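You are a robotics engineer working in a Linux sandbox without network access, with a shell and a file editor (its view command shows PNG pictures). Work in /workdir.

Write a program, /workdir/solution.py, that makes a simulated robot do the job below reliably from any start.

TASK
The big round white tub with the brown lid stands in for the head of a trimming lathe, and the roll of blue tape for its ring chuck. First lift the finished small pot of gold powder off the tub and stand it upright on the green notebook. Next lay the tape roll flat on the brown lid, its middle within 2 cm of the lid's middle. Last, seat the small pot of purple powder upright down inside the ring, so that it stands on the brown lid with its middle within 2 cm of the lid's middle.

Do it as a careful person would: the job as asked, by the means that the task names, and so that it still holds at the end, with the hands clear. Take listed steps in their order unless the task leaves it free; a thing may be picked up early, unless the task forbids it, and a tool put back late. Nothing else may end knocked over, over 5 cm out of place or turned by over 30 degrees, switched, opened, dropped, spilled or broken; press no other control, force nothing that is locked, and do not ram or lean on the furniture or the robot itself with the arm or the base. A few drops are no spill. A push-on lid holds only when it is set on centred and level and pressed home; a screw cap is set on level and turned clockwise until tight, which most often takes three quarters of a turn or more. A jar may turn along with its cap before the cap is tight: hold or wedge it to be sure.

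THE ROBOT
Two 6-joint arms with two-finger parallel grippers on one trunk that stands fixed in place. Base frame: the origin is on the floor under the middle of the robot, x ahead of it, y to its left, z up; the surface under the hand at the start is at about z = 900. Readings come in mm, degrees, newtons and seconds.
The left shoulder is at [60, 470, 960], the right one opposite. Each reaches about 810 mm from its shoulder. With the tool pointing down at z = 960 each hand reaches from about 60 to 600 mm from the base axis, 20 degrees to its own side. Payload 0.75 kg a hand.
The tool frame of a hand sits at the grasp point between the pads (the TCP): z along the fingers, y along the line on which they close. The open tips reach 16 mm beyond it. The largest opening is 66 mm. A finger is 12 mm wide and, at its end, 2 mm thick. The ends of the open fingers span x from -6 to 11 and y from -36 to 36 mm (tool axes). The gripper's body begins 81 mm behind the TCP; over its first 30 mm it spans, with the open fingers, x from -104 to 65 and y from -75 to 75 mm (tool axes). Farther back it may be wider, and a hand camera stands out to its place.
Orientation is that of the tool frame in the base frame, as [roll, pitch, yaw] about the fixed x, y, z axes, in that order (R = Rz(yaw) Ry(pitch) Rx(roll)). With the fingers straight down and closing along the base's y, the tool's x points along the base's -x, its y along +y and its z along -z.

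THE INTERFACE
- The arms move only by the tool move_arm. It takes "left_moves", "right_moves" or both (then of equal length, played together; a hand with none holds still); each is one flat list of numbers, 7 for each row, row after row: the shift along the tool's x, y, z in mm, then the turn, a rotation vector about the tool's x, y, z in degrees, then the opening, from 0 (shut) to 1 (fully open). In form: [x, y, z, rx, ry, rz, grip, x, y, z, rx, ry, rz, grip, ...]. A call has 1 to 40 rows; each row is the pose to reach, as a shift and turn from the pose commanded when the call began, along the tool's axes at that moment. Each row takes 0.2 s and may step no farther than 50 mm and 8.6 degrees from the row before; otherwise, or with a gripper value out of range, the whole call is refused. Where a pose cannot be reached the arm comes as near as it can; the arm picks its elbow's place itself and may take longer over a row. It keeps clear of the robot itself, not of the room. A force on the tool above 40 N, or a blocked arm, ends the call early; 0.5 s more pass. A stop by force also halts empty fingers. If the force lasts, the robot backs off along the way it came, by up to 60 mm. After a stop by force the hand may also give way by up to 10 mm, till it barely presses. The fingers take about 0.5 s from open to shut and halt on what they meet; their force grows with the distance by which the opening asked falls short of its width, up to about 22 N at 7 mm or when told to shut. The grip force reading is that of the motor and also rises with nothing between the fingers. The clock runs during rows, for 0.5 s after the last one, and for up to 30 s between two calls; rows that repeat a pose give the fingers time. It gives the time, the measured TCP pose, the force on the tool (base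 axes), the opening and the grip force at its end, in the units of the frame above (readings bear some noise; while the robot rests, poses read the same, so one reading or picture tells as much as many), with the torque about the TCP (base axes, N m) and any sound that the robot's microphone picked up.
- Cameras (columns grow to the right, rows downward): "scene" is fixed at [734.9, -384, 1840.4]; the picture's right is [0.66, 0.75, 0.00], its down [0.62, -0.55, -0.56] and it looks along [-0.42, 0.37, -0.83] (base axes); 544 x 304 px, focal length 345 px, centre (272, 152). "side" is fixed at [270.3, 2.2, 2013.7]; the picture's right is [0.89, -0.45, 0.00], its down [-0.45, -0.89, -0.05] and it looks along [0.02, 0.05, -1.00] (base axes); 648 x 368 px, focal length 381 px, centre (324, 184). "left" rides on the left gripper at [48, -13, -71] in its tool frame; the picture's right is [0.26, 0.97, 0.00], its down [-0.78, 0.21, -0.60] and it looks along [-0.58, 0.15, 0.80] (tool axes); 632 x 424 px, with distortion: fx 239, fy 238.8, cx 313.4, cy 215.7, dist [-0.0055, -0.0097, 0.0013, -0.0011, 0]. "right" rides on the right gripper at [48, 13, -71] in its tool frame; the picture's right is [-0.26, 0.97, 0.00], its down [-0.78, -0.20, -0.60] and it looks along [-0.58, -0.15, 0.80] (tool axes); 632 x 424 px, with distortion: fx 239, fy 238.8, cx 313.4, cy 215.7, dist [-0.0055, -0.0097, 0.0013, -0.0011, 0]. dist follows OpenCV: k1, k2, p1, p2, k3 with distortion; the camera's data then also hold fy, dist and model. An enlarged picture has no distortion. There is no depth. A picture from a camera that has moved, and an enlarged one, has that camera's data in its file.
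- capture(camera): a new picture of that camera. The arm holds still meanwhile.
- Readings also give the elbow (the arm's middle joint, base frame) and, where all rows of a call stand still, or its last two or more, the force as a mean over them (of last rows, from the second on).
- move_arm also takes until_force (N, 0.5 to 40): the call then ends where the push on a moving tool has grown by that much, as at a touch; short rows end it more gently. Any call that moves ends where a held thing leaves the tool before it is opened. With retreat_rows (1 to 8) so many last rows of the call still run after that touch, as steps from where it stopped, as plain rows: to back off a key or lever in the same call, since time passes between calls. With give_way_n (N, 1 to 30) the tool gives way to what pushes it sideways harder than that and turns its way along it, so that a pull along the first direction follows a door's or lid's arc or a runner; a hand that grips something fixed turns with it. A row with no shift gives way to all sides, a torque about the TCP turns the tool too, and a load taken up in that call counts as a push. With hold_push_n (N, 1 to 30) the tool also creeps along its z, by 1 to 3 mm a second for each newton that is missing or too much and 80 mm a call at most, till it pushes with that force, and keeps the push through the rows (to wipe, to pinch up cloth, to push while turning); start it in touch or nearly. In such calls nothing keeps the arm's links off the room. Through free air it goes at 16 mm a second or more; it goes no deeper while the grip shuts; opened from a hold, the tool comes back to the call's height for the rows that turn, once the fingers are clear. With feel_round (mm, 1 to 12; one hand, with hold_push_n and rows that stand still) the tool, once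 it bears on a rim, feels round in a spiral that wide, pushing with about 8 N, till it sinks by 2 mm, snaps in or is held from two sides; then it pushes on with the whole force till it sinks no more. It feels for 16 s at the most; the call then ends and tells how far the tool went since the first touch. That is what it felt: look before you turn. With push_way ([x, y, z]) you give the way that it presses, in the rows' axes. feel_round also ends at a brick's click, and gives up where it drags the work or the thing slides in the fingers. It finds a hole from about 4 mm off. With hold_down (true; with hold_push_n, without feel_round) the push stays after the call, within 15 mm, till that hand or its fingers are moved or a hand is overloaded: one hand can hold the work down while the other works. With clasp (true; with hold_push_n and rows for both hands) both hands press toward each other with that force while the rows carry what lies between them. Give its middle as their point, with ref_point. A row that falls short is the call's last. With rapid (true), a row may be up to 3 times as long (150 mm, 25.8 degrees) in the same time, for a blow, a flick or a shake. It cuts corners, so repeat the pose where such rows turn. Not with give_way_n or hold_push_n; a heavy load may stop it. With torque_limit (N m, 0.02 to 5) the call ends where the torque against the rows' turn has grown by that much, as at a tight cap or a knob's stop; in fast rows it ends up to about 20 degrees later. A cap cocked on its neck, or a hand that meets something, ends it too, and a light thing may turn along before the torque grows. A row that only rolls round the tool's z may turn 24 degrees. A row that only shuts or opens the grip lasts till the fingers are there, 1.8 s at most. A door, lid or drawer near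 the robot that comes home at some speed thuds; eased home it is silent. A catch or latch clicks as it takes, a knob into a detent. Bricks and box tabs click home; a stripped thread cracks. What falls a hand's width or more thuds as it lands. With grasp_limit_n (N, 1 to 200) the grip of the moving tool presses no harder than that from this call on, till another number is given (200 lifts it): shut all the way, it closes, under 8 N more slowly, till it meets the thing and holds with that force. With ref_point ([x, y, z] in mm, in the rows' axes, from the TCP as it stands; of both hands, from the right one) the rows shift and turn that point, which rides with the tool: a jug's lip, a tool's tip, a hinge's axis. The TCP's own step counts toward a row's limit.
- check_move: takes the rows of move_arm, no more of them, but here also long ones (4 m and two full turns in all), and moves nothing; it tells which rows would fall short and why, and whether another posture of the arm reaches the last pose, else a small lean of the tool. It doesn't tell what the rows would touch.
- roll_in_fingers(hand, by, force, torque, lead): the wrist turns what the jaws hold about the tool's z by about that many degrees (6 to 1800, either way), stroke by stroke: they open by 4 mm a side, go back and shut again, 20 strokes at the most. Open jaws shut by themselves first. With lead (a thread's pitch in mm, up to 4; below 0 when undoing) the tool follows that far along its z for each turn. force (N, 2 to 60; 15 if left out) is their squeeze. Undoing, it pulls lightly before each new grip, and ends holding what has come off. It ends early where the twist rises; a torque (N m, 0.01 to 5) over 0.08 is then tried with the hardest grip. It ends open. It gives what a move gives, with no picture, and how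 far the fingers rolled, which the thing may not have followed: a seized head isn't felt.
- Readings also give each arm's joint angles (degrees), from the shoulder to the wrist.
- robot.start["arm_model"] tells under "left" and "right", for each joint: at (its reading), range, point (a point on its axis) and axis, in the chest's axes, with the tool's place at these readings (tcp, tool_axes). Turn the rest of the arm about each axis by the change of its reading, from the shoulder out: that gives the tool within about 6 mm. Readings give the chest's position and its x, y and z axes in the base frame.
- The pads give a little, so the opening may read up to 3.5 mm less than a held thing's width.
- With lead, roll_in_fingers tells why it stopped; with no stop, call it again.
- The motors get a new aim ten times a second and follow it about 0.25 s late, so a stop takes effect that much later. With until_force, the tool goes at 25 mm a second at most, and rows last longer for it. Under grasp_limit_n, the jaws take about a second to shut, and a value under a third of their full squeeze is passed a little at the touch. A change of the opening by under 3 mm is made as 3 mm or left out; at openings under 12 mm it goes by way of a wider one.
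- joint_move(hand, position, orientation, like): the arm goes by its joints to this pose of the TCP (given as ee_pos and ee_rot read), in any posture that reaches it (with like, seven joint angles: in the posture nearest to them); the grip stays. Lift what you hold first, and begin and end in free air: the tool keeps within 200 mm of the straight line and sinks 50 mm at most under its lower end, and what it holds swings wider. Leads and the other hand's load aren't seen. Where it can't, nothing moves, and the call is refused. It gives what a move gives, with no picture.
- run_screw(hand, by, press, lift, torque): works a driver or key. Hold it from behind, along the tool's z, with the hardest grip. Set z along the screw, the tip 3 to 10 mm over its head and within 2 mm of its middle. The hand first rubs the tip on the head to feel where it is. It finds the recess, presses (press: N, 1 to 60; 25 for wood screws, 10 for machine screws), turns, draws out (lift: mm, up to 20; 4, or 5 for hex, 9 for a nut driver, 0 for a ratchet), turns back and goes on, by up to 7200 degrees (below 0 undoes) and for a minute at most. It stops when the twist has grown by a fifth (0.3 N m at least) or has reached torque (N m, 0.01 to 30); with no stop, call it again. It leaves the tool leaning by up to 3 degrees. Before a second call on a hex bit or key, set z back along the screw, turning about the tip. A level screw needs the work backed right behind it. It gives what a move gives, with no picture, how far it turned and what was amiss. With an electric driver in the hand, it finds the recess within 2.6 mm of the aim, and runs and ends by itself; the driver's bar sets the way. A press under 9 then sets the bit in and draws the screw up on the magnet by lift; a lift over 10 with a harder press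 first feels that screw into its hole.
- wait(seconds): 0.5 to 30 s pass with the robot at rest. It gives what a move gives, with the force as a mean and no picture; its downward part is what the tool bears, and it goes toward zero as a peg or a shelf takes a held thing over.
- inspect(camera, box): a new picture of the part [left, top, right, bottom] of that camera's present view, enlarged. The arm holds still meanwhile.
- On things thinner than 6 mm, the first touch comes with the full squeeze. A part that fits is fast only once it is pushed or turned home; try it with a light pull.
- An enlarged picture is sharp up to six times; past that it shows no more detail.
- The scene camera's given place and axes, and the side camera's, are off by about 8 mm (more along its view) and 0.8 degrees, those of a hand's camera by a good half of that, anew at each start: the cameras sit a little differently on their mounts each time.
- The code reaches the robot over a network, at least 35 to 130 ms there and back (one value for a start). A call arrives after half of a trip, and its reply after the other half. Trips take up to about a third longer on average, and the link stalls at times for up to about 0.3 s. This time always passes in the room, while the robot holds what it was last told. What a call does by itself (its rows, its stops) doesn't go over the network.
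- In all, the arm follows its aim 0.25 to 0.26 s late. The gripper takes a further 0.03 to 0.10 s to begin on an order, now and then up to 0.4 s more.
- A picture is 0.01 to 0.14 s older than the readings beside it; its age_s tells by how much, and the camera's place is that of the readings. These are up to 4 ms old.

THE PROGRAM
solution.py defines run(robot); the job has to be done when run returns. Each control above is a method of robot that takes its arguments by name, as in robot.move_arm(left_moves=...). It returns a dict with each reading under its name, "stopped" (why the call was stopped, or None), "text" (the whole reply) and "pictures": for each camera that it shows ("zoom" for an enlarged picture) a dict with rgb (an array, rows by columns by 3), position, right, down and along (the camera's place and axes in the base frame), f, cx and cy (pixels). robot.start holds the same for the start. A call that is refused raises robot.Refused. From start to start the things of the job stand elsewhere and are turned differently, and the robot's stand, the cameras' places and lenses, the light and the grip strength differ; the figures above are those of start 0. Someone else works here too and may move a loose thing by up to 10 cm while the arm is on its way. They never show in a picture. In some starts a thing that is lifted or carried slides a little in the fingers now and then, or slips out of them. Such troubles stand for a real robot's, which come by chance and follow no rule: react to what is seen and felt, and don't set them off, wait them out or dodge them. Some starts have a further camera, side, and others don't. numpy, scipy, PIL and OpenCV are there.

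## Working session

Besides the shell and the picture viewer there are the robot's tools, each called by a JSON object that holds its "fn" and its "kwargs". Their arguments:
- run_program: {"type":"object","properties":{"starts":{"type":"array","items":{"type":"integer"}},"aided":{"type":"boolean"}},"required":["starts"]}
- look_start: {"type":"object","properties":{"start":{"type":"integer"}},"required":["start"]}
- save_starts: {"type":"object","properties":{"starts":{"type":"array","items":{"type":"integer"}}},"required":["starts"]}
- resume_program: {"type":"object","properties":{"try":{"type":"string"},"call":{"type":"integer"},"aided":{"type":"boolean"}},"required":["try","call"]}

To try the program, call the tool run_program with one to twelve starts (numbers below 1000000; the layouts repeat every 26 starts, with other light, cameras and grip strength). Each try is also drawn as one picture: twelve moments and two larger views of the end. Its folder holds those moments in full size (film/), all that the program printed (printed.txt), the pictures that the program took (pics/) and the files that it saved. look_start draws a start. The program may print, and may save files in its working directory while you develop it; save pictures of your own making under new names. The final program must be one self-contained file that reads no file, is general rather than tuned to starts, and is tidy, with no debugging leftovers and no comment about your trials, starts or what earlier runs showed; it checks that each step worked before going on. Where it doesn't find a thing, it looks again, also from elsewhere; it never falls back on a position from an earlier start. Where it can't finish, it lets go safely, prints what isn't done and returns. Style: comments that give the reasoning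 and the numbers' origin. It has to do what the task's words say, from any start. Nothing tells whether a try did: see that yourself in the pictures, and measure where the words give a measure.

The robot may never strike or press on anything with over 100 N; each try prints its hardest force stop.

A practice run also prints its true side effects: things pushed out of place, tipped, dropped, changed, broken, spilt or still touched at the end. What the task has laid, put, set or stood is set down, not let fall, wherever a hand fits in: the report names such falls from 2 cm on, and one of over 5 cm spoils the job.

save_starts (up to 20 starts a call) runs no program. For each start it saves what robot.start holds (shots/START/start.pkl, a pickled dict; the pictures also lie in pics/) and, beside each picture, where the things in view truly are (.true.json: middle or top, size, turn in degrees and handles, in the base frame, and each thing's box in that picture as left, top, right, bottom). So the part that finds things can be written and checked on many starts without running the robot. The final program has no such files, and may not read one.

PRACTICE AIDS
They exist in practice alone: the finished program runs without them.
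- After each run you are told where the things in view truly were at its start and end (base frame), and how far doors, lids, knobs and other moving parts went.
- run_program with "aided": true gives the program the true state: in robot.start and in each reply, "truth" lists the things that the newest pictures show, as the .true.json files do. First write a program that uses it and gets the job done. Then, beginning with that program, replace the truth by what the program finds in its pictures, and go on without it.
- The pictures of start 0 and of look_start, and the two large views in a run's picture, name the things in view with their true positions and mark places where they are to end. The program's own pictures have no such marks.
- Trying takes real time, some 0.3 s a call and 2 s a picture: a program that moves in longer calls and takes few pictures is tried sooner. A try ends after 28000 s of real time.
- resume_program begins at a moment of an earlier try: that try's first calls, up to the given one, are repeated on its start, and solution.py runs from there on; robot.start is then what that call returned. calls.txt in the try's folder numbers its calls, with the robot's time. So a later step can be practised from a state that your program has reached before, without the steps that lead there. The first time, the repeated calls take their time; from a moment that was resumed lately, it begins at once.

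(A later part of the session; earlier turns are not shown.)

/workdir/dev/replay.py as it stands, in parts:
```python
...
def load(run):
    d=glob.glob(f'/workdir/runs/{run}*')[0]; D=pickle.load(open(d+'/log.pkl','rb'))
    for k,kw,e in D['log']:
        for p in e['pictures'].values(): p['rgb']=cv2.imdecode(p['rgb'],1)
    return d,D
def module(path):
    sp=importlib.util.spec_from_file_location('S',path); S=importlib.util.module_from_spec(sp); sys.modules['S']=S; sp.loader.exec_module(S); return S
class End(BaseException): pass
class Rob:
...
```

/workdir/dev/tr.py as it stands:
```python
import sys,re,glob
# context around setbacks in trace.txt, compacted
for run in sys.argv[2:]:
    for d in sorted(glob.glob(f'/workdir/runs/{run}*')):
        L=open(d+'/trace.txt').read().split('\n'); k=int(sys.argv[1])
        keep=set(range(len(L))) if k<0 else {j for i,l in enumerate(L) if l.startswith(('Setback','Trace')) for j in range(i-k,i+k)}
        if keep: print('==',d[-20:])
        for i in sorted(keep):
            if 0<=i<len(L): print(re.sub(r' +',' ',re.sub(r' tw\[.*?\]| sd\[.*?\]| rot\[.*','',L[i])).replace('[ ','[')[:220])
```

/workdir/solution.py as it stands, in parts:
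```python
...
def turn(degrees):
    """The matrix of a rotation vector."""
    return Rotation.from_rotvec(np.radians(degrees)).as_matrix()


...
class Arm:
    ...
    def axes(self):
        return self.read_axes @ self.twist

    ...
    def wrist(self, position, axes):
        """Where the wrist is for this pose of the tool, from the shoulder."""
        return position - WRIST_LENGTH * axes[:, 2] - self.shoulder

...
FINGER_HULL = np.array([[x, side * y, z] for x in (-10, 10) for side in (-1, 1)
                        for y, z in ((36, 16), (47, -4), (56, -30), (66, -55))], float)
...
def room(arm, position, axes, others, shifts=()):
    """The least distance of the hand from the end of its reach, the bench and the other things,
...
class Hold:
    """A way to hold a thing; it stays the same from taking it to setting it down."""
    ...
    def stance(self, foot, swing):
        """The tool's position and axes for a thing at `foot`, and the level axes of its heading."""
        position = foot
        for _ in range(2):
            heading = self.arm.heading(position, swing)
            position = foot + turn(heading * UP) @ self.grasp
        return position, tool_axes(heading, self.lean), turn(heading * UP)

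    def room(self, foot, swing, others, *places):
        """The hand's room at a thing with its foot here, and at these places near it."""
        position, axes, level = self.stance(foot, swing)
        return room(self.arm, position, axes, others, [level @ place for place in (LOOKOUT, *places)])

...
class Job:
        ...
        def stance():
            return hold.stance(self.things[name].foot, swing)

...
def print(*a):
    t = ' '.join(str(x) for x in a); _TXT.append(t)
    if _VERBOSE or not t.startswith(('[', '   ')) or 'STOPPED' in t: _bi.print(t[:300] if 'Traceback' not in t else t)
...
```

{"fn": "run_program", "kwargs": {"starts": [102,109,100,110,111,112,113,114,115,116,117,118], "aided": true}}

```text
start 102: the program ran to its end; ended at 178 s after 110 calls; force stops 0; side effects: none; picture: runs/011_start102/film.png
truly, at the start (base frame, mm): small mica jar middle [410.0, -50.0, 1030.0], turned -90.0 degrees; notebook middle [326.0, -315.0, 906.0], turned -76.0 degrees; masking tape middle [431.0, 158.0, 912.0], turned 102.0 degrees; shea butter tub middle [410.0, -50.0, 955.0], turned -90.0 degrees; small mica jar middle [300.0, 70.0, 920.0], turned 90.0 degrees; jar lid middle [410.0, -50.0, 1047.0], turned -90.0 degrees; jar lid middle [300.0, 70.0, 937.0], turned 90.0 degrees; blue piping bag middle [613.0, 17.0, 914.0]
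truly, at the end (base frame, mm): small mica jar middle [327.0, -316.0, 933.0], turned -110.0 degrees; notebook middle [326.0, -315.0, 906.0], turned -76.0 degrees; masking tape middle [409.0, -50.0, 1022.0], turned 82.0 degrees; shea butter tub middle [410.0, -50.0, 955.0], turned -90.0 degrees; small mica jar middle [408.0, -50.0, 1030.0], turned 75.0 degrees; jar lid middle [327.0, -316.0, 950.0], turned -110.0 degrees; tare key middle [612.0, -549.0, 935.0], slid to -0.0 (shut 0.0, open 2.0); star nozzle middle [619.0, -360.0, 909.0], turned -163.0 degrees; teaspoon middle [430.0, -720.0, 907.0], turned -15.0 degrees; spare soap raspberry middle [588.0, 614.0, 910.0], turned -50.0 degrees; jar lid middle [408.0, -50.0, 1047.0], turned 75.0 degrees; spare soap raspberry middle [580.0, 670.0, 910.0], turned -90.0 degrees; top left unit drawer middle [467.0, 600.0, 779.0], slid to 0.0 (shut 0.0, open 475.0); spare soap raspberry middle [642.0, 608.0, 910.0], turned 30.0 degrees; embed tray middle [630.0, 640.0, 905.0], turned -90.0 degrees
truly, parts that move: tare key slides from 0 (shut) to 2 (open) mm: -0 at the start, -0 to -0 on the way, -0 at the end; top left unit drawer slides from 0 (shut) to 475 (open) mm: 0 at the start, 0 to 0 on the way, 0 at the end; yellow clip bar turns from 0 (shut) to 60 (open) degrees: 52 at the start, 52 to 52 on the way, 52 at the end; right bench cupboard door turns from 0 (shut) to 108 (open) degrees: 0 at the start, 0 to 0 on the way, 0 at the end; left bench cupboard door turns from 0 (shut) to 108 (open) degrees: 0 at the start, 0 to 0 on the way, 0 at the end
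Done.
calls 110 pics 25 clock 178.3

start 109: the program ran to its end; ended at 158 s after 100 calls; force stops 0; side effects: none; picture: runs/011_start109/film.png
truly, at the start (base frame, mm): small mica jar middle [410.0, 0.0, 1030.0], turned -90.0 degrees; notebook middle [387.0, -270.0, 906.0], turned 129.0 degrees; masking tape middle [378.0, 291.0, 912.0], turned 79.0 degrees; shea butter tub middle [410.0, 0.0, 955.0], turned -90.0 degrees; small mica jar middle [300.0, 120.0, 920.0], turned 90.0 degrees; jar lid middle [410.0, 0.0, 1047.0], turned -90.0 degrees; jar lid middle [300.0, 120.0, 937.0], turned 90.0 degrees; blue piping bag middle [613.0, 67.0, 914.0]
truly, at the end (base frame, mm): small mica jar middle [386.0, -265.0, 933.0], turned -109.0 degrees; notebook middle [387.0, -270.0, 906.0], turned 129.0 degrees; masking tape middle [409.0, -1.0, 1022.0], turned 49.0 degrees; shea butter tub middle [410.0, 0.0, 955.0], turned -90.0 degrees; small mica jar middle [408.0, -1.0, 1030.0], turned 93.0 degrees; jar lid middle [386.0, -265.0, 950.0], turned -109.0 degrees; teaspoon middle [430.0, -670.0, 907.0], turned -15.0 degrees; tare key middle [612.0, -499.0, 935.0], slid to -0.0 (shut 0.0, open 2.0); star nozzle middle [619.0, -310.0, 909.0], turned -163.0 degrees; spare soap raspberry middle [588.0, 664.0, 910.0], turned -50.0 degrees; silicone spatula middle [388.0, -780.0, 904.0], turned -6.0 degrees
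truly, parts that move: tare key slides from 0 (shut) to 2 (open) mm: -0 at the start, -0 to -0 on the way, -0 at the end; yellow clip bar turns from 0 (shut) to 60 (open) degrees: 52 at the start, 52 to 52 on the way, 52 at the end; top left unit drawer slides from 0 (shut) to 475 (open) mm: 0 at the start, 0 to 0 on the way, 0 at the end
Done.
calls 100 pics 26 clock 157.5

start 100: the program ran to its end; ended at 168 s after 98 calls; force stops 0; side effects: none; picture: runs/011_start100/film.png
truly, at the start (base frame, mm): small mica jar middle [410.0, 0.0, 1030.0], turned -90.0 degrees; notebook middle [335.0, -196.0, 906.0], turned -77.0 degrees; masking tape middle [311.0, 242.0, 912.0], turned -136.0 degrees; shea butter tub middle [410.0, 0.0, 955.0], turned -90.0 degrees; small mica jar middle [300.0, 120.0, 920.0], turned 90.0 degrees; jar lid middle [410.0, 0.0, 1047.0], turned -90.0 degrees; jar lid middle [300.0, 120.0, 937.0], turned 90.0 degrees; blue piping bag middle [613.0, 67.0, 914.0]
truly, at the end (base frame, mm): small mica jar middle [335.0, -199.0, 933.0], turned -98.0 degrees; notebook middle [335.0, -196.0, 906.0], turned -77.0 degrees; masking tape middle [412.0, -1.0, 1022.0], turned -151.0 degrees; shea butter tub middle [410.0, 0.0, 955.0], turned -90.0 degrees; small mica jar middle [412.0, 0.0, 1030.0], turned 92.0 degrees; jar lid middle [335.0, -199.0, 950.0], turned -98.0 degrees; teaspoon middle [430.0, -670.0, 907.0], turned -15.0 degrees; tare key middle [612.0, -499.0, 935.0], slid to -0.0 (shut 0.0, open 2.0); star nozzle middle [619.0, -310.0, 909.0], turned -163.0 degrees; silicone spatula middle [388.0, -780.0, 904.0], turned -6.0 degrees; lifting ribbon middle [690.0, 324.0, 924.0], its own corners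 [[717.0, 280.0, 979.0], [750.0, 307.0, 979.0], [626.0, 379.0, 900.0], [608.0, 341.0, 900.0]], 74% lying open
truly, parts that move: tare key slides from 0 (shut) to 2 (open) mm: -0 at the start, -0 to -0 on the way, -0 at the end; top left unit drawer slides from 0 (shut) to 475 (open) mm: 0 at the start, 0 to 0 on the way, 0 at the end; yellow clip bar turns from 0 (shut) to 60 (open) degrees: 52 at the start, 52 to 52 on the way, 52 at the end
Done.
calls 98 pics 27 clock 167.6

start 110: the program ran to its end; ended at 140 s after 87 calls; force stops 0; side effects: none; picture: runs/011_start110/film.png
truly, at the start (base frame, mm): small mica jar middle [410.0, 0.0, 1030.0], turned -90.0 degrees; notebook middle [351.0, -223.0, 906.0], turned 15.0 degrees; masking tape middle [328.0, 311.0, 912.0], turned 124.0 degrees; shea butter tub middle [410.0, 0.0, 955.0], turned -90.0 degrees; small mica jar middle [300.0, 120.0, 920.0], turned 90.0 degrees; jar lid middle [300.0, 120.0, 937.0], turned 90.0 degrees; jar lid middle [410.0, 0.0, 1047.0], turned -90.0 degrees; teaspoon middle [430.0, -670.0, 907.0], turned -15.0 degrees; silicone spatula middle [387.0, -780.0, 904.0], turned -6.0 degrees; tare key middle [612.0, -499.0, 935.0], slid to -0.0 (shut 0.0, open 2.0); blue piping bag middle [613.0, 67.0, 914.0]; batter jug middle [611.0, -821.0, 973.0], turned 30.0 degrees
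truly, at the end (base frame, mm): small mica jar middle [355.0, -222.0, 933.0], turned -104.0 degrees; notebook middle [351.0, -223.0, 906.0], turned 15.0 degrees; masking tape middle [408.0, 0.0, 1022.0], turned 97.0 degrees; shea butter tub middle [410.0, 0.0, 955.0], turned -90.0 degrees; small mica jar middle [409.0, 0.0, 1030.0], turned 92.0 degrees; jar lid middle [355.0, -222.0, 950.0], turned -104.0 degrees; teaspoon middle [430.0, -670.0, 907.0], turned -15.0 degrees; tare key middle [612.0, -499.0, 935.0], slid to -0.0 (shut 0.0, open 2.0); star nozzle middle [619.0, -310.0, 909.0], turned -163.0 degrees; silicone spatula middle [387.0, -780.0, 904.0], turned -6.0 degrees
truly, parts that move: tare key slides from 0 (shut) to 2 (open) mm: -0 at the start, -0 to -0 on the way, -0 at the end; top left unit drawer slides from 0 (shut) to 475 (open) mm: 0 at the start, 0 to 0 on the way, 0 at the end; yellow clip bar turns from 0 (shut) to 60 (open) degrees: 52 at the start, 52 to 52 on the way, 52 at the end
Done.
calls 87 pics 25 clock 140.5

start 111: the program ran to its end; ended at 150 s after 92 calls; force stops 0; side effects: none; picture: runs/011_start111/film.png
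truly, at the start (base frame, mm): small mica jar middle [410.0, 0.0, 1030.0], turned -90.0 degrees; notebook middle [400.0, -196.0, 906.0], turned 99.0 degrees; masking tape middle [431.0, 334.0, 912.0], turned 14.0 degrees; shea butter tub middle [410.0, 0.0, 955.0], turned -90.0 degrees; small mica jar middle [300.0, 120.0, 920.0], turned 90.0 degrees; jar lid middle [410.0, 0.0, 1047.0], turned -90.0 degrees; jar lid middle [300.0, 120.0, 937.0], turned 90.0 degrees; blue piping bag middle [613.0, 67.0, 914.0]; leaf nozzle middle [669.0, 217.0, 910.0], turned 67.0 degrees; soap raspberry middle [718.0, 263.0, 984.0], turned -51.0 degrees
truly, at the end (base frame, mm): small mica jar middle [399.0, -193.0, 933.0], turned -104.0 degrees; notebook middle [400.0, -196.0, 906.0], turned 99.0 degrees; masking tape middle [411.0, 0.0, 1022.0], turned -21.0 degrees; shea butter tub middle [410.0, 0.0, 955.0], turned -90.0 degrees; small mica jar middle [412.0, 1.0, 1030.0], turned 93.0 degrees; jar lid middle [399.0, -193.0, 950.0], turned -104.0 degrees; teaspoon middle [430.0, -670.0, 907.0], turned -15.0 degrees; tare key middle [612.0, -499.0, 935.0], slid to -0.0 (shut 0.0, open 2.0); star nozzle middle [619.0, -310.0, 909.0], turned -163.0 degrees; spare soap raspberry middle [588.0, 664.0, 910.0], turned -50.0 degrees; silicone spatula middle [388.0, -780.0, 904.0], turned -6.0 degrees; spare soap raspberry middle [580.0, 720.0, 910.0], turned -90.0 degrees; top left unit drawer middle [467.0, 650.0, 779.0], slid to 0.0 (shut 0.0, open 475.0)
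truly, parts that move: tare key slides from 0 (shut) to 2 (open) mm: -0 at the start, -0 to -0 on the way, -0 at the end; top left unit drawer slides from 0 (shut) to 475 (open) mm: 0 at the start, 0 to 0 on the way, 0 at the end; yellow clip bar turns from 0 (shut) to 60 (open) degrees: 52 at the start, 52 to 52 on the way, 52 at the end
Done.
calls 92 pics 25 clock 149.8

start 112: the program ran to its end; ended at 163 s after 101 calls; force stops 0; side effects: none; picture: runs/011_start112/film.png
truly, at the start (base frame, mm): small mica jar middle [410.0, 0.0, 1030.0], turned -90.0 degrees; notebook middle [365.0, -264.0, 906.0], turned -146.0 degrees; masking tape middle [499.0, 267.0, 912.0], turned -11.0 degrees; shea butter tub middle [410.0, 0.0, 955.0], turned -90.0 degrees; small mica jar middle [300.0, 120.0, 920.0], turned 90.0 degrees; jar lid middle [410.0, 0.0, 1047.0], turned -90.0 degrees; jar lid middle [300.0, 120.0, 937.0], turned 90.0 degrees; blue piping bag middle [613.0, 67.0, 914.0]
truly, at the end (base frame, mm): small mica jar middle [364.0, -266.0, 933.0], turned -110.0 degrees; notebook middle [365.0, -264.0, 906.0], turned -146.0 degrees; masking tape middle [410.0, -2.0, 1022.0], turned -43.0 degrees; shea butter tub middle [410.0, 0.0, 955.0], turned -90.0 degrees; small mica jar middle [409.0, -3.0, 1030.0], turned 91.0 degrees; jar lid middle [364.0, -266.0, 950.0], turned -110.0 degrees; teaspoon middle [430.0, -670.0, 907.0], turned -15.0 degrees; tare key middle [612.0, -499.0, 935.0], slid to -0.0 (shut 0.0, open 2.0); star nozzle middle [619.0, -310.0, 909.0], turned -163.0 degrees; spare soap raspberry middle [588.0, 664.0, 910.0], turned -50.0 degrees; silicone spatula middle [388.0, -780.0, 904.0], turned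 -6.0 degrees; spare soap raspberry middle [580.0, 720.0, 910.0], turned -90.0 degrees
truly, parts that move: tare key slides from 0 (shut) to 2 (open) mm: -0 at the start, -0 to -0 on the way, -0 at the end; top left unit drawer slides from 0 (shut) to 475 (open) mm: 0 at the start, 0 to 0 on the way, 0 at the end; yellow clip bar turns from 0 (shut) to 60 (open) degrees: 52 at the start, 52 to 52 on the way, 52 at the end
Done.
calls 101 pics 26 clock 163.0

start 113: the program ran to its end; ended at 165 s after 101 calls; force stops 0; side effects: none; picture: runs/011_start113/film.png
truly, at the start (base frame, mm): small mica jar middle [410.0, 0.0, 1030.0], turned -90.0 degrees; notebook middle [407.0, -242.0, 906.0], turned -125.0 degrees; masking tape middle [404.0, 171.0, 912.0], turned -95.0 degrees; shea butter tub middle [410.0, 0.0, 955.0], turned -90.0 degrees; small mica jar middle [300.0, 120.0, 920.0], turned 90.0 degrees; jar lid middle [410.0, 0.0, 1047.0], turned -90.0 degrees; jar lid middle [300.0, 120.0, 937.0], turned 90.0 degrees; blue piping bag middle [613.0, 67.0, 914.0]
truly, at the end (base frame, mm): small mica jar middle [406.0, -245.0, 933.0], turned -113.0 degrees; notebook middle [407.0, -242.0, 906.0], turned -125.0 degrees; masking tape middle [411.0, -1.0, 1022.0], turned -123.0 degrees; shea butter tub middle [410.0, 0.0, 955.0], turned -90.0 degrees; small mica jar middle [412.0, 1.0, 1030.0], turned 95.0 degrees; jar lid middle [406.0, -245.0, 950.0], turned -113.0 degrees; teaspoon middle [430.0, -670.0, 907.0], turned -15.0 degrees; tare key middle [612.0, -499.0, 935.0], slid to -0.0 (shut 0.0, open 2.0); star nozzle middle [619.0, -310.0, 909.0], turned -163.0 degrees; silicone spatula middle [387.0, -780.0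, 904.0], turned -6.0 degrees
truly, parts that move: tare key slides from 0 (shut) to 2 (open) mm: -0 at the start, -0 to -0 on the way, -0 at the end; top left unit drawer slides from 0 (shut) to 475 (open) mm: 0 at the start, 0 to 0 on the way, 0 at the end; yellow clip bar turns from 0 (shut) to 60 (open) degrees: 52 at the start, 52 to 52 on the way, 52 at the end
Setback: the tape roll isn't where it was.
Done.
calls 101 pics 27 clock 165.3

start 114: the program ran to its end; ended at 181 s after 114 calls; force stops 0; side effects: none; picture: runs/011_start114/film.png
truly, at the start (base frame, mm): small mica jar middle [410.0, -50.0, 1030.0], turned -90.0 degrees; notebook middle [388.0, -390.0, 906.0], turned -178.0 degrees; masking tape middle [426.0, 268.0, 912.0], turned 78.0 degrees; shea butter tub middle [410.0, -50.0, 955.0], turned -90.0 degrees; small mica jar middle [300.0, 70.0, 920.0], turned 90.0 degrees; jar lid middle [410.0, -50.0, 1047.0], turned -90.0 degrees; jar lid middle [300.0, 70.0, 937.0], turned 90.0 degrees; blue piping bag middle [613.0, 17.0, 914.0]; star nozzle middle [619.0, -360.0, 909.0], turned -163.0 degrees
truly, at the end (base frame, mm): small mica jar middle [386.0, -391.0, 933.0], turned -128.0 degrees; notebook middle [388.0, -390.0, 906.0], turned -178.0 degrees; masking tape middle [418.0, -52.0, 1022.0], turned 53.0 degrees; shea butter tub middle [410.0, -50.0, 955.0], turned -90.0 degrees; small mica jar middle [417.0, -53.0, 1030.0], turned 75.0 degrees; jar lid middle [386.0, -391.0, 950.0], turned -128.0 degrees; tare key middle [612.0, -549.0, 935.0], slid to -0.0 (shut 0.0, open 2.0); star nozzle middle [619.0, -360.0, 909.0], turned -163.0 degrees; spare soap raspberry middle [588.0, 614.0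, 910.0], turned -50.0 degrees; teaspoon middle [430.0, -720.0, 907.0], turned -15.0 degrees; jar lid middle [417.0, -53.0, 1047.0], turned 75.0 degrees; spare soap raspberry middle [580.0, 670.0, 910.0], turned -90.0 degrees; top left unit drawer middle [467.0, 600.0, 779.0], slid to 0.0 (shut 0.0, open 475.0); spare soap raspberry middle [642.0, 608.0, 910.0], turned 30.0 degrees; embed tray middle [630.0, 640.0, 905.0], turned -90.0 degrees
truly, parts that move: tare key slides from 0 (shut) to 2 (open) mm: -0 at the start, -0 to -0 on the way, -0 at the end; top left unit drawer slides from 0 (shut) to 475 (open) mm: 0 at the start, 0 to 0 on the way, 0 at the end; yellow clip bar turns from 0 (shut) to 60 (open) degrees: 52 at the start, 52 to 52 on the way, 52 at the end
Done.
calls 114 pics 27 clock 181.2

start 115: the program ran to its end; ended at 175 s after 105 calls; force stops 0; side effects: none; picture: runs/011_start115/film.png
truly, at the start (base frame, mm): small mica jar middle [460.0, 50.0, 1030.0], turned -90.0 degrees; notebook middle [390.0, -169.0, 906.0], turned -141.0 degrees; masking tape middle [419.0, 348.0, 912.0], turned -106.0 degrees; shea butter tub middle [460.0, 50.0, 955.0], turned -90.0 degrees; small mica jar middle [350.0, 170.0, 920.0], turned 90.0 degrees; jar lid middle [350.0, 170.0, 937.0], turned 90.0 degrees; jar lid middle [460.0, 50.0, 1047.0], turned -90.0 degrees; blue piping bag middle [663.0, 117.0, 914.0]
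truly, at the end (base frame, mm): small mica jar middle [388.0, -172.0, 933.0], turned -103.0 degrees; notebook middle [390.0, -169.0, 906.0], turned -141.0 degrees; masking tape middle [461.0, 50.0, 1022.0], turned -135.0 degrees; shea butter tub middle [460.0, 50.0, 955.0], turned -90.0 degrees; small mica jar middle [462.0, 50.0, 1030.0], turned 91.0 degrees; jar lid middle [388.0, -172.0, 950.0], turned -103.0 degrees; teaspoon middle [480.0, -620.0, 907.0], turned -15.0 degrees; silicone spatula middle [438.0, -730.0, 904.0], turned -6.0 degrees; tare key middle [662.0, -449.0, 935.0], slid to -0.0 (shut 0.0, open 2.0); jar lid middle [462.0, 50.0, 1047.0], turned 91.0 degrees
truly, parts that move: tare key slides from 0 (shut) to 2 (open) mm: -0 at the start, -0 to -0 on the way, -0 at the end; yellow clip bar turns from 0 (shut) to 60 (open) degrees: 52 at the start, 52 to 52 on the way, 52 at the end; top left unit drawer slides from 0 (shut) to 475 (open) mm: 0 at the start, 0 to 0 on the way, 0 at the end; left bench cupboard door turns from 0 (shut) to 108 (open) degrees: 0 at the start, 0 to 0 on the way, 0 at the end
Done.
calls 105 pics 29 clock 174.8

start 116: the program ran to its end; ended at 160 s after 100 calls; force stops 0; side effects: none; picture: runs/011_start116/film.png
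truly, at the start (base frame, mm): small mica jar middle [460.0, 0.0, 1030.0], turned -90.0 degrees; notebook middle [431.0, -241.0, 906.0], turned 140.0 degrees; masking tape middle [371.0, 252.0, 912.0], turned -44.0 degrees; shea butter tub middle [460.0, 0.0, 955.0], turned -90.0 degrees; small mica jar middle [350.0, 120.0, 920.0], turned 90.0 degrees; jar lid middle [350.0, 120.0, 937.0], turned 90.0 degrees; jar lid middle [460.0, 0.0, 1047.0], turned -90.0 degrees
truly, at the end (base frame, mm): small mica jar middle [429.0, -238.0, 933.0], turned -108.0 degrees; notebook middle [431.0, -241.0, 906.0], turned 140.0 degrees; masking tape middle [460.0, -1.0, 1022.0], turned -62.0 degrees; shea butter tub middle [460.0, 0.0, 955.0], turned -90.0 degrees; small mica jar middle [462.0, -1.0, 1030.0], turned 92.0 degrees; jar lid middle [429.0, -238.0, 950.0], turned -108.0 degrees; teaspoon middle [480.0, -670.0, 907.0], turned -15.0 degrees; tare key middle [662.0, -499.0, 935.0], slid to -0.0 (shut 0.0, open 2.0); silicone spatula middle [437.0, -780.0, 904.0], turned -6.0 degrees
truly, parts that move: tare key slides from 0 (shut) to 2 (open) mm: -0 at the start, -0 to -0 on the way, -0 at the end; yellow clip bar turns from 0 (shut) to 60 (open) degrees: 52 at the start, 52 to 52 on the way, 52 at the end; left bench cupboard door turns from 0 (shut) to 108 (open) degrees: 0 at the start, 0 to 0 on the way, 0 at the end
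Setback: the tape roll isn't where it was.
Done.
calls 100 pics 27 clock 159.9

start 117: the program ran to its end; ended at 152 s after 98 calls; force stops 0; side effects: none; picture: runs/011_start117/film.png
truly, at the start (base frame, mm): small mica jar middle [410.0, 50.0, 1030.0], turned -90.0 degrees; notebook middle [342.0, -202.0, 906.0], turned 56.0 degrees; masking tape middle [360.0, 367.0, 912.0], turned 152.0 degrees; shea butter tub middle [410.0, 50.0, 955.0], turned -90.0 degrees; small mica jar middle [300.0, 170.0, 920.0], turned 90.0 degrees; jar lid middle [300.0, 170.0, 937.0], turned 90.0 degrees; jar lid middle [410.0, 50.0, 1047.0], turned -90.0 degrees; teaspoon middle [430.0, -620.0, 907.0], turned -15.0 degrees; silicone spatula middle [388.0, -730.0, 904.0], turned -6.0 degrees; tare key middle [612.0, -449.0, 935.0], slid to -0.0 (shut 0.0, open 2.0); blue piping bag middle [613.0, 117.0, 914.0]; leaf nozzle middle [669.0, 267.0, 910.0], turned 67.0 degrees
truly, at the end (base frame, mm): small mica jar middle [344.0, -200.0, 933.0], turned -102.0 degrees; notebook middle [342.0, -202.0, 906.0], turned 55.0 degrees; masking tape middle [412.0, 50.0, 1022.0], turned 117.0 degrees; shea butter tub middle [410.0, 50.0, 955.0], turned -90.0 degrees; small mica jar middle [412.0, 52.0, 1030.0], turned 94.0 degrees; jar lid middle [344.0, -200.0, 950.0], turned -102.0 degrees; teaspoon middle [430.0, -620.0, 907.0], turned -15.0 degrees; tare key middle [612.0, -449.0, 935.0], slid to -0.0 (shut 0.0, open 2.0); silicone spatula middle [388.0, -730.0, 904.0], turned -6.0 degrees; jar lid middle [412.0, 52.0, 1047.0], turned 94.0 degrees; star nozzle middle [619.0, -260.0, 909.0], turned -163.0 degrees; lifting ribbon middle [690.0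, 374.0, 924.0], its own corners [[717.0, 330.0, 979.0], [750.0, 357.0, 979.0], [626.0, 429.0, 900.0], [608.0, 391.0, 900.0]], 74% lying open; soap raspberry middle [718.0, 313.0, 984.0], turned -51.0 degrees; spare soap raspberry middle [588.0, 714.0, 910.0], turned -50.0 degrees
truly, parts that move: tare key slides from 0 (shut) to 2 (open) mm: -0 at the start, -0 to -0 on the way, -0 at the end; yellow clip bar turns from 0 (shut) to 60 (open) degrees: 52 at the start, 52 to 52 on the way, 52 at the end; top left unit drawer slides from 0 (shut) to 475 (open) mm: 0 at the start, 0 to 0 on the way, 0 at the end
Done.
calls 98 pics 24 clock 151.9

start 118: the program ran to its end; ended at 162 s after 100 calls; force stops 0; side effects: none; picture: runs/011_start118/film.png
truly, at the start (base frame, mm): small mica jar middle [410.0, 0.0, 1030.0], turned -90.0 degrees; notebook middle [304.0, -213.0, 906.0], turned -4.0 degrees; masking tape middle [384.0, 348.0, 912.0], turned 169.0 degrees; shea butter tub middle [410.0, 0.0, 955.0], turned -90.0 degrees; small mica jar middle [300.0, 120.0, 920.0], turned 90.0 degrees; jar lid middle [410.0, 0.0, 1047.0], turned -90.0 degrees; jar lid middle [300.0, 120.0, 937.0], turned 90.0 degrees; blue piping bag middle [613.0, 67.0, 914.0]; leaf nozzle middle [669.0, 217.0, 910.0], turned 67.0 degrees
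truly, at the end (base frame, mm): small mica jar middle [308.0, -213.0, 933.0], turned -97.0 degrees; notebook middle [304.0, -213.0, 906.0], turned -4.0 degrees; masking tape middle [411.0, 0.0, 1022.0], turned 133.0 degrees; shea butter tub middle [410.0, 0.0, 955.0], turned -90.0 degrees; small mica jar middle [412.0, 0.0, 1030.0], turned 93.0 degrees; jar lid middle [308.0, -213.0, 950.0], turned -97.0 degrees; teaspoon middle [430.0, -670.0, 907.0], turned -15.0 degrees; tare key middle [612.0, -499.0, 935.0], slid to -0.0 (shut 0.0, open 2.0); star nozzle middle [619.0, -310.0, 909.0], turned -163.0 degrees; spare soap raspberry middle [588.0, 664.0, 910.0], turned -50.0 degrees; silicone spatula middle [387.0, -780.0, 904.0], turned -6.0 degrees
truly, parts that move: tare key slides from 0 (shut) to 2 (open) mm: -0 at the start, -0 to -0 on the way, -0 at the end; yellow clip bar turns from 0 (shut) to 60 (open) degrees: 52 at the start, 52 to 52 on the way, 52 at the end; top left unit drawer slides from 0 (shut) to 475 (open) mm: 0 at the start, 0 to 0 on the way, 0 at the end
Setback: the tape roll isn't where it was.
Done.
calls 100 pics 27 clock 161.8
```

```bash
cd /workdir && python3 dev/tr.py -1 011_start114 | sed -n 14,30p
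```

```text
 [41] grip 66 -> 65.9 at [385.2 -387.7 946.6]
[44|p11] 76s look r [327.4 -377.6 1046.1] rise -2.2 book(-0,-4) gold(3,-3)
 plan ring: left [-2. 47. 20.] lean 35.0 swing 25.0
[47|p12] 80s look l [369.2 303.5 1023.2] rise 0.2 ring(-4,-8)
[50|p13] 84s look l [420.6 305.9 959. ] rise -0.8 ring(-4,-7)
[53|p14] 87s look l [420.1 307.2 921.2] rise -0.3 ring(-5,-7)
 [57] go l [418.6 307.9 920. ] n=4 err[-0.2 0.1 -0.2]
 [58] grip 0 -> 17.9 at [418.3 308.2 919.9]
[61|p15] 99s look l [330.3 -71.8 1081.3] rise 1.4 ring*(-0,-7,25;t21) tub(-3,-7) book(-0,-4) load[-7.1 46.5 34.6] tilt 21.8 w15.6
[64|p16] 103s look l [427.8 -16.7 1085.2] rise 1.8 ring*(0,-7,25;t22) tub(-4,-5) book(-0,-4) load[-7.2 46.4 34.3] tilt 21.8 w15.6
[66|p17] 105s look l [426.1 -14.4 1072.2] rise 1.3 ring*(-1,-7,25;t22) tub(-4,-5) book(-0,-4) load[-7.2 46.3 34.3] tilt 21.7 w15.6
 [68] grip 40 -> 39.4 at [426.8 -10.6 1051.2]
[71|p18] 113s look l [380.1 10.4 1146.6] rise -0.1 ring(-4,-6) tub(-4,-7) book(-0,-4) gold(3,-3)
 plan purple: right [-1.5 0. 39. ] lean 32.0 swing 25.0
[77|p19] 126s look r [249.1 23.3 1040.9] rise 3.0 tub(-4,-7) purple(-0,-2)
[81|p20] 131s look r [297.2 65.3 978.9] rise 4.7 purple(-2,-0)
[85|p21] 136s look r [294.3 66.3 939. ] rise 5.2 purple(-2,1)
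```

View /workdir/runs/011_start114/film.png

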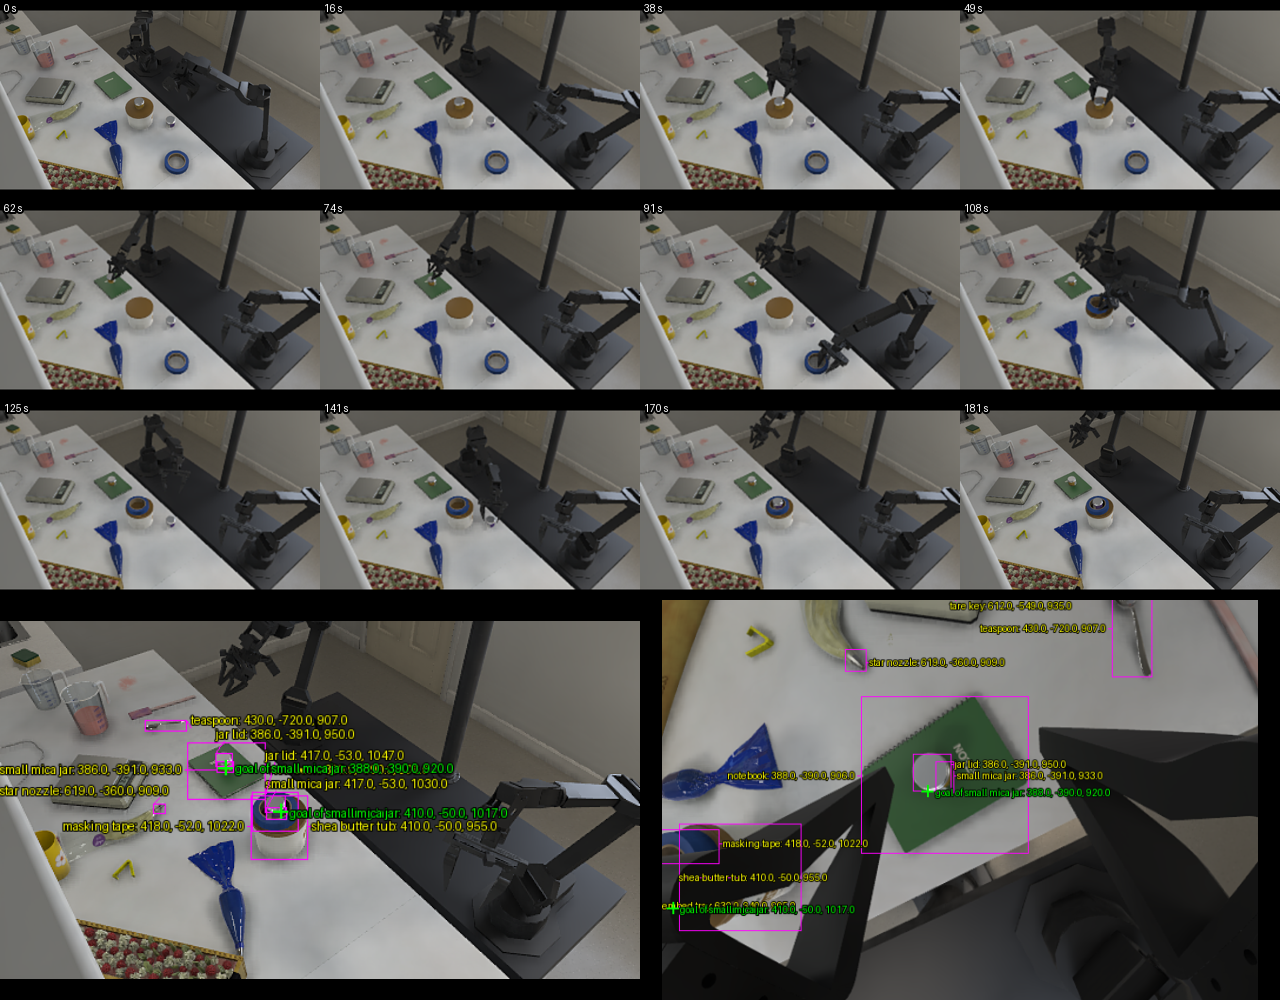

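```bash
cd /workdir && cat > /tmp/seat.py <<'EOF'
import sys,numpy as np
sys.path.insert(0,'/workdir/dev')
from replay import *
for run in sys.argv[1:]:
    d,D=load(run); S=module(d+'/solution.py'); S.print=lambda *a:None; r=Rob(D)
    seat=S.Hold.seat
    def st(h,foot,swing,others):
        if h.name=='ring':
            load_=h.arm.load; _,planned,lev=h.stance(foot,swing)
            tilt=np.degrees(np.cross(planned@load_.axes[:,2],S.UP)); pos=foot-S.turn(tilt)@planned@load_.foot
            print(run,h.arm.side,h.grasp,'lean',h.lean,'swing',swing,'tilt(ahead,left)',tilt@lev,'pos',pos,[o.name for o in others])
            for part in (0,.25,.5,.75,1):
                A=S.turn(part*tilt)@planned
                print('   ',part,'room',round(S.room(h.arm,pos,A,others),1),'stretch',[round(np.linalg.norm(h.arm.wrist(pos+s,A))) for s in (0,S.HOVER)],'lowest finger',(pos+S.FINGER_HULL@A.T)[:,2].min().round())
            raise End()
        return seat(h,foot,swing,others)
    S.Hold.seat=st
    try: S.run(r)
    except End: pass
EOF
python3 /tmp/seat.py 011_start114 010_start102; grep -h "ring\*" runs/009*/trace.txt runs/01[01]*/trace.txt | sed -E 's/.*load\[(.*)\] tilt ([0-9.]+) w(.*)/\2/' | sort -n | awk '{a[NR]=$1} END {print NR, a[int(NR*.5)], a[int(NR*.75)], a[int(NR*.9)], a[NR]}'; for f in runs/009*/trace.txt runs/01[01]*/trace.txt; do echo -n "$(basename $(dirname $f)) "; grep "ring\*" $f | sed -E 's/.*tilt ([0-9.]+) w(.*)/\1\/\2/' | tr '\n' ' '; echo; done | awk '{m=0; for(i=2;i<=NF;i++){split($i,x,"/"); if(x[1]>m)m=x[1]}; if(m>5)print}'
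```

```text
011_start114 left [-2. 47. 20.] lean 35.0 swing 25.0 tilt(ahead,left) [ 1.1 21.3  0. ] pos [ 427.1  -15.9 1046.2] []
    0 room 15.6 stretch [566, 584] lowest finger 1027.0
    0.25 room -1.5 stretch [583, 602] lowest finger 1027.0
    0.5 room -18.6 stretch [600, 619] lowest finger 1027.0
    0.75 room -35.6 stretch [617, 636] lowest finger 1027.0
    1 room -52.2 stretch [634, 652] lowest finger 1028.0
010_start102 left [-2. 47. 20.] lean 38.0 swing 25.0 tilt(ahead,left) [-1.5 13.4  0. ] pos [ 427.3   -7.6 1033.3] []
    0 room 36.6 stretch [545, 563] lowest finger 1015.0
    0.25 room 26.7 stretch [555, 573] lowest finger 1014.0
    0.5 room 16.7 stretch [565, 583] lowest finger 1014.0
    0.75 room 6.6 stretch [575, 593] lowest finger 1014.0
    1 room -3.4 stretch [585, 603] lowest finger 1014.0
141 0.8 3.9 10.3 21.8
009_start26 5.7/17.3 0.5/17.3 0.4/17.3 
009_start27 4.4/17.5 7.6/16.3 8.5/16.3 9.0/16.3 8.0/16.3 13.1/15.4 12.6/15.4 13.0/15.4 13.4/15.4 0.4/15.4 3.8/17.5 2.7/17.2 0.2/17.2 
009_start28 21.0/16.9 2.1/16.0 5.6/15.8 
009_start31 9.9/17.7 0.2/17.7 0.3/17.3 0.7/17.3 
009_start32 5.7/18.6 1.0/18.6 0.2/18.6 
009_start34 5.1/16.7 0.4/16.7 0.4/16.7 
010_start102 14.0/17.7 7.4/17.7 7.2/17.7 7.7/17.7 13.8/17.7 7.5/17.7 7.1/17.7 13.7/17.7 10.3/17.0 10.2/17.3 14.2/17.0 0.8/17.0 1.2/19.4 10.7/17.0 7.2/17.0 6.8/17.0 
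010_start105 11.9/16.9 0.5/16.9 0.2/16.8 0.4/16.8 
010_start7 11.9/18.2 0.3/18.2 0.1/18.2 
011_start114 21.8/15.6 21.8/15.6 21.7/15.6 
```

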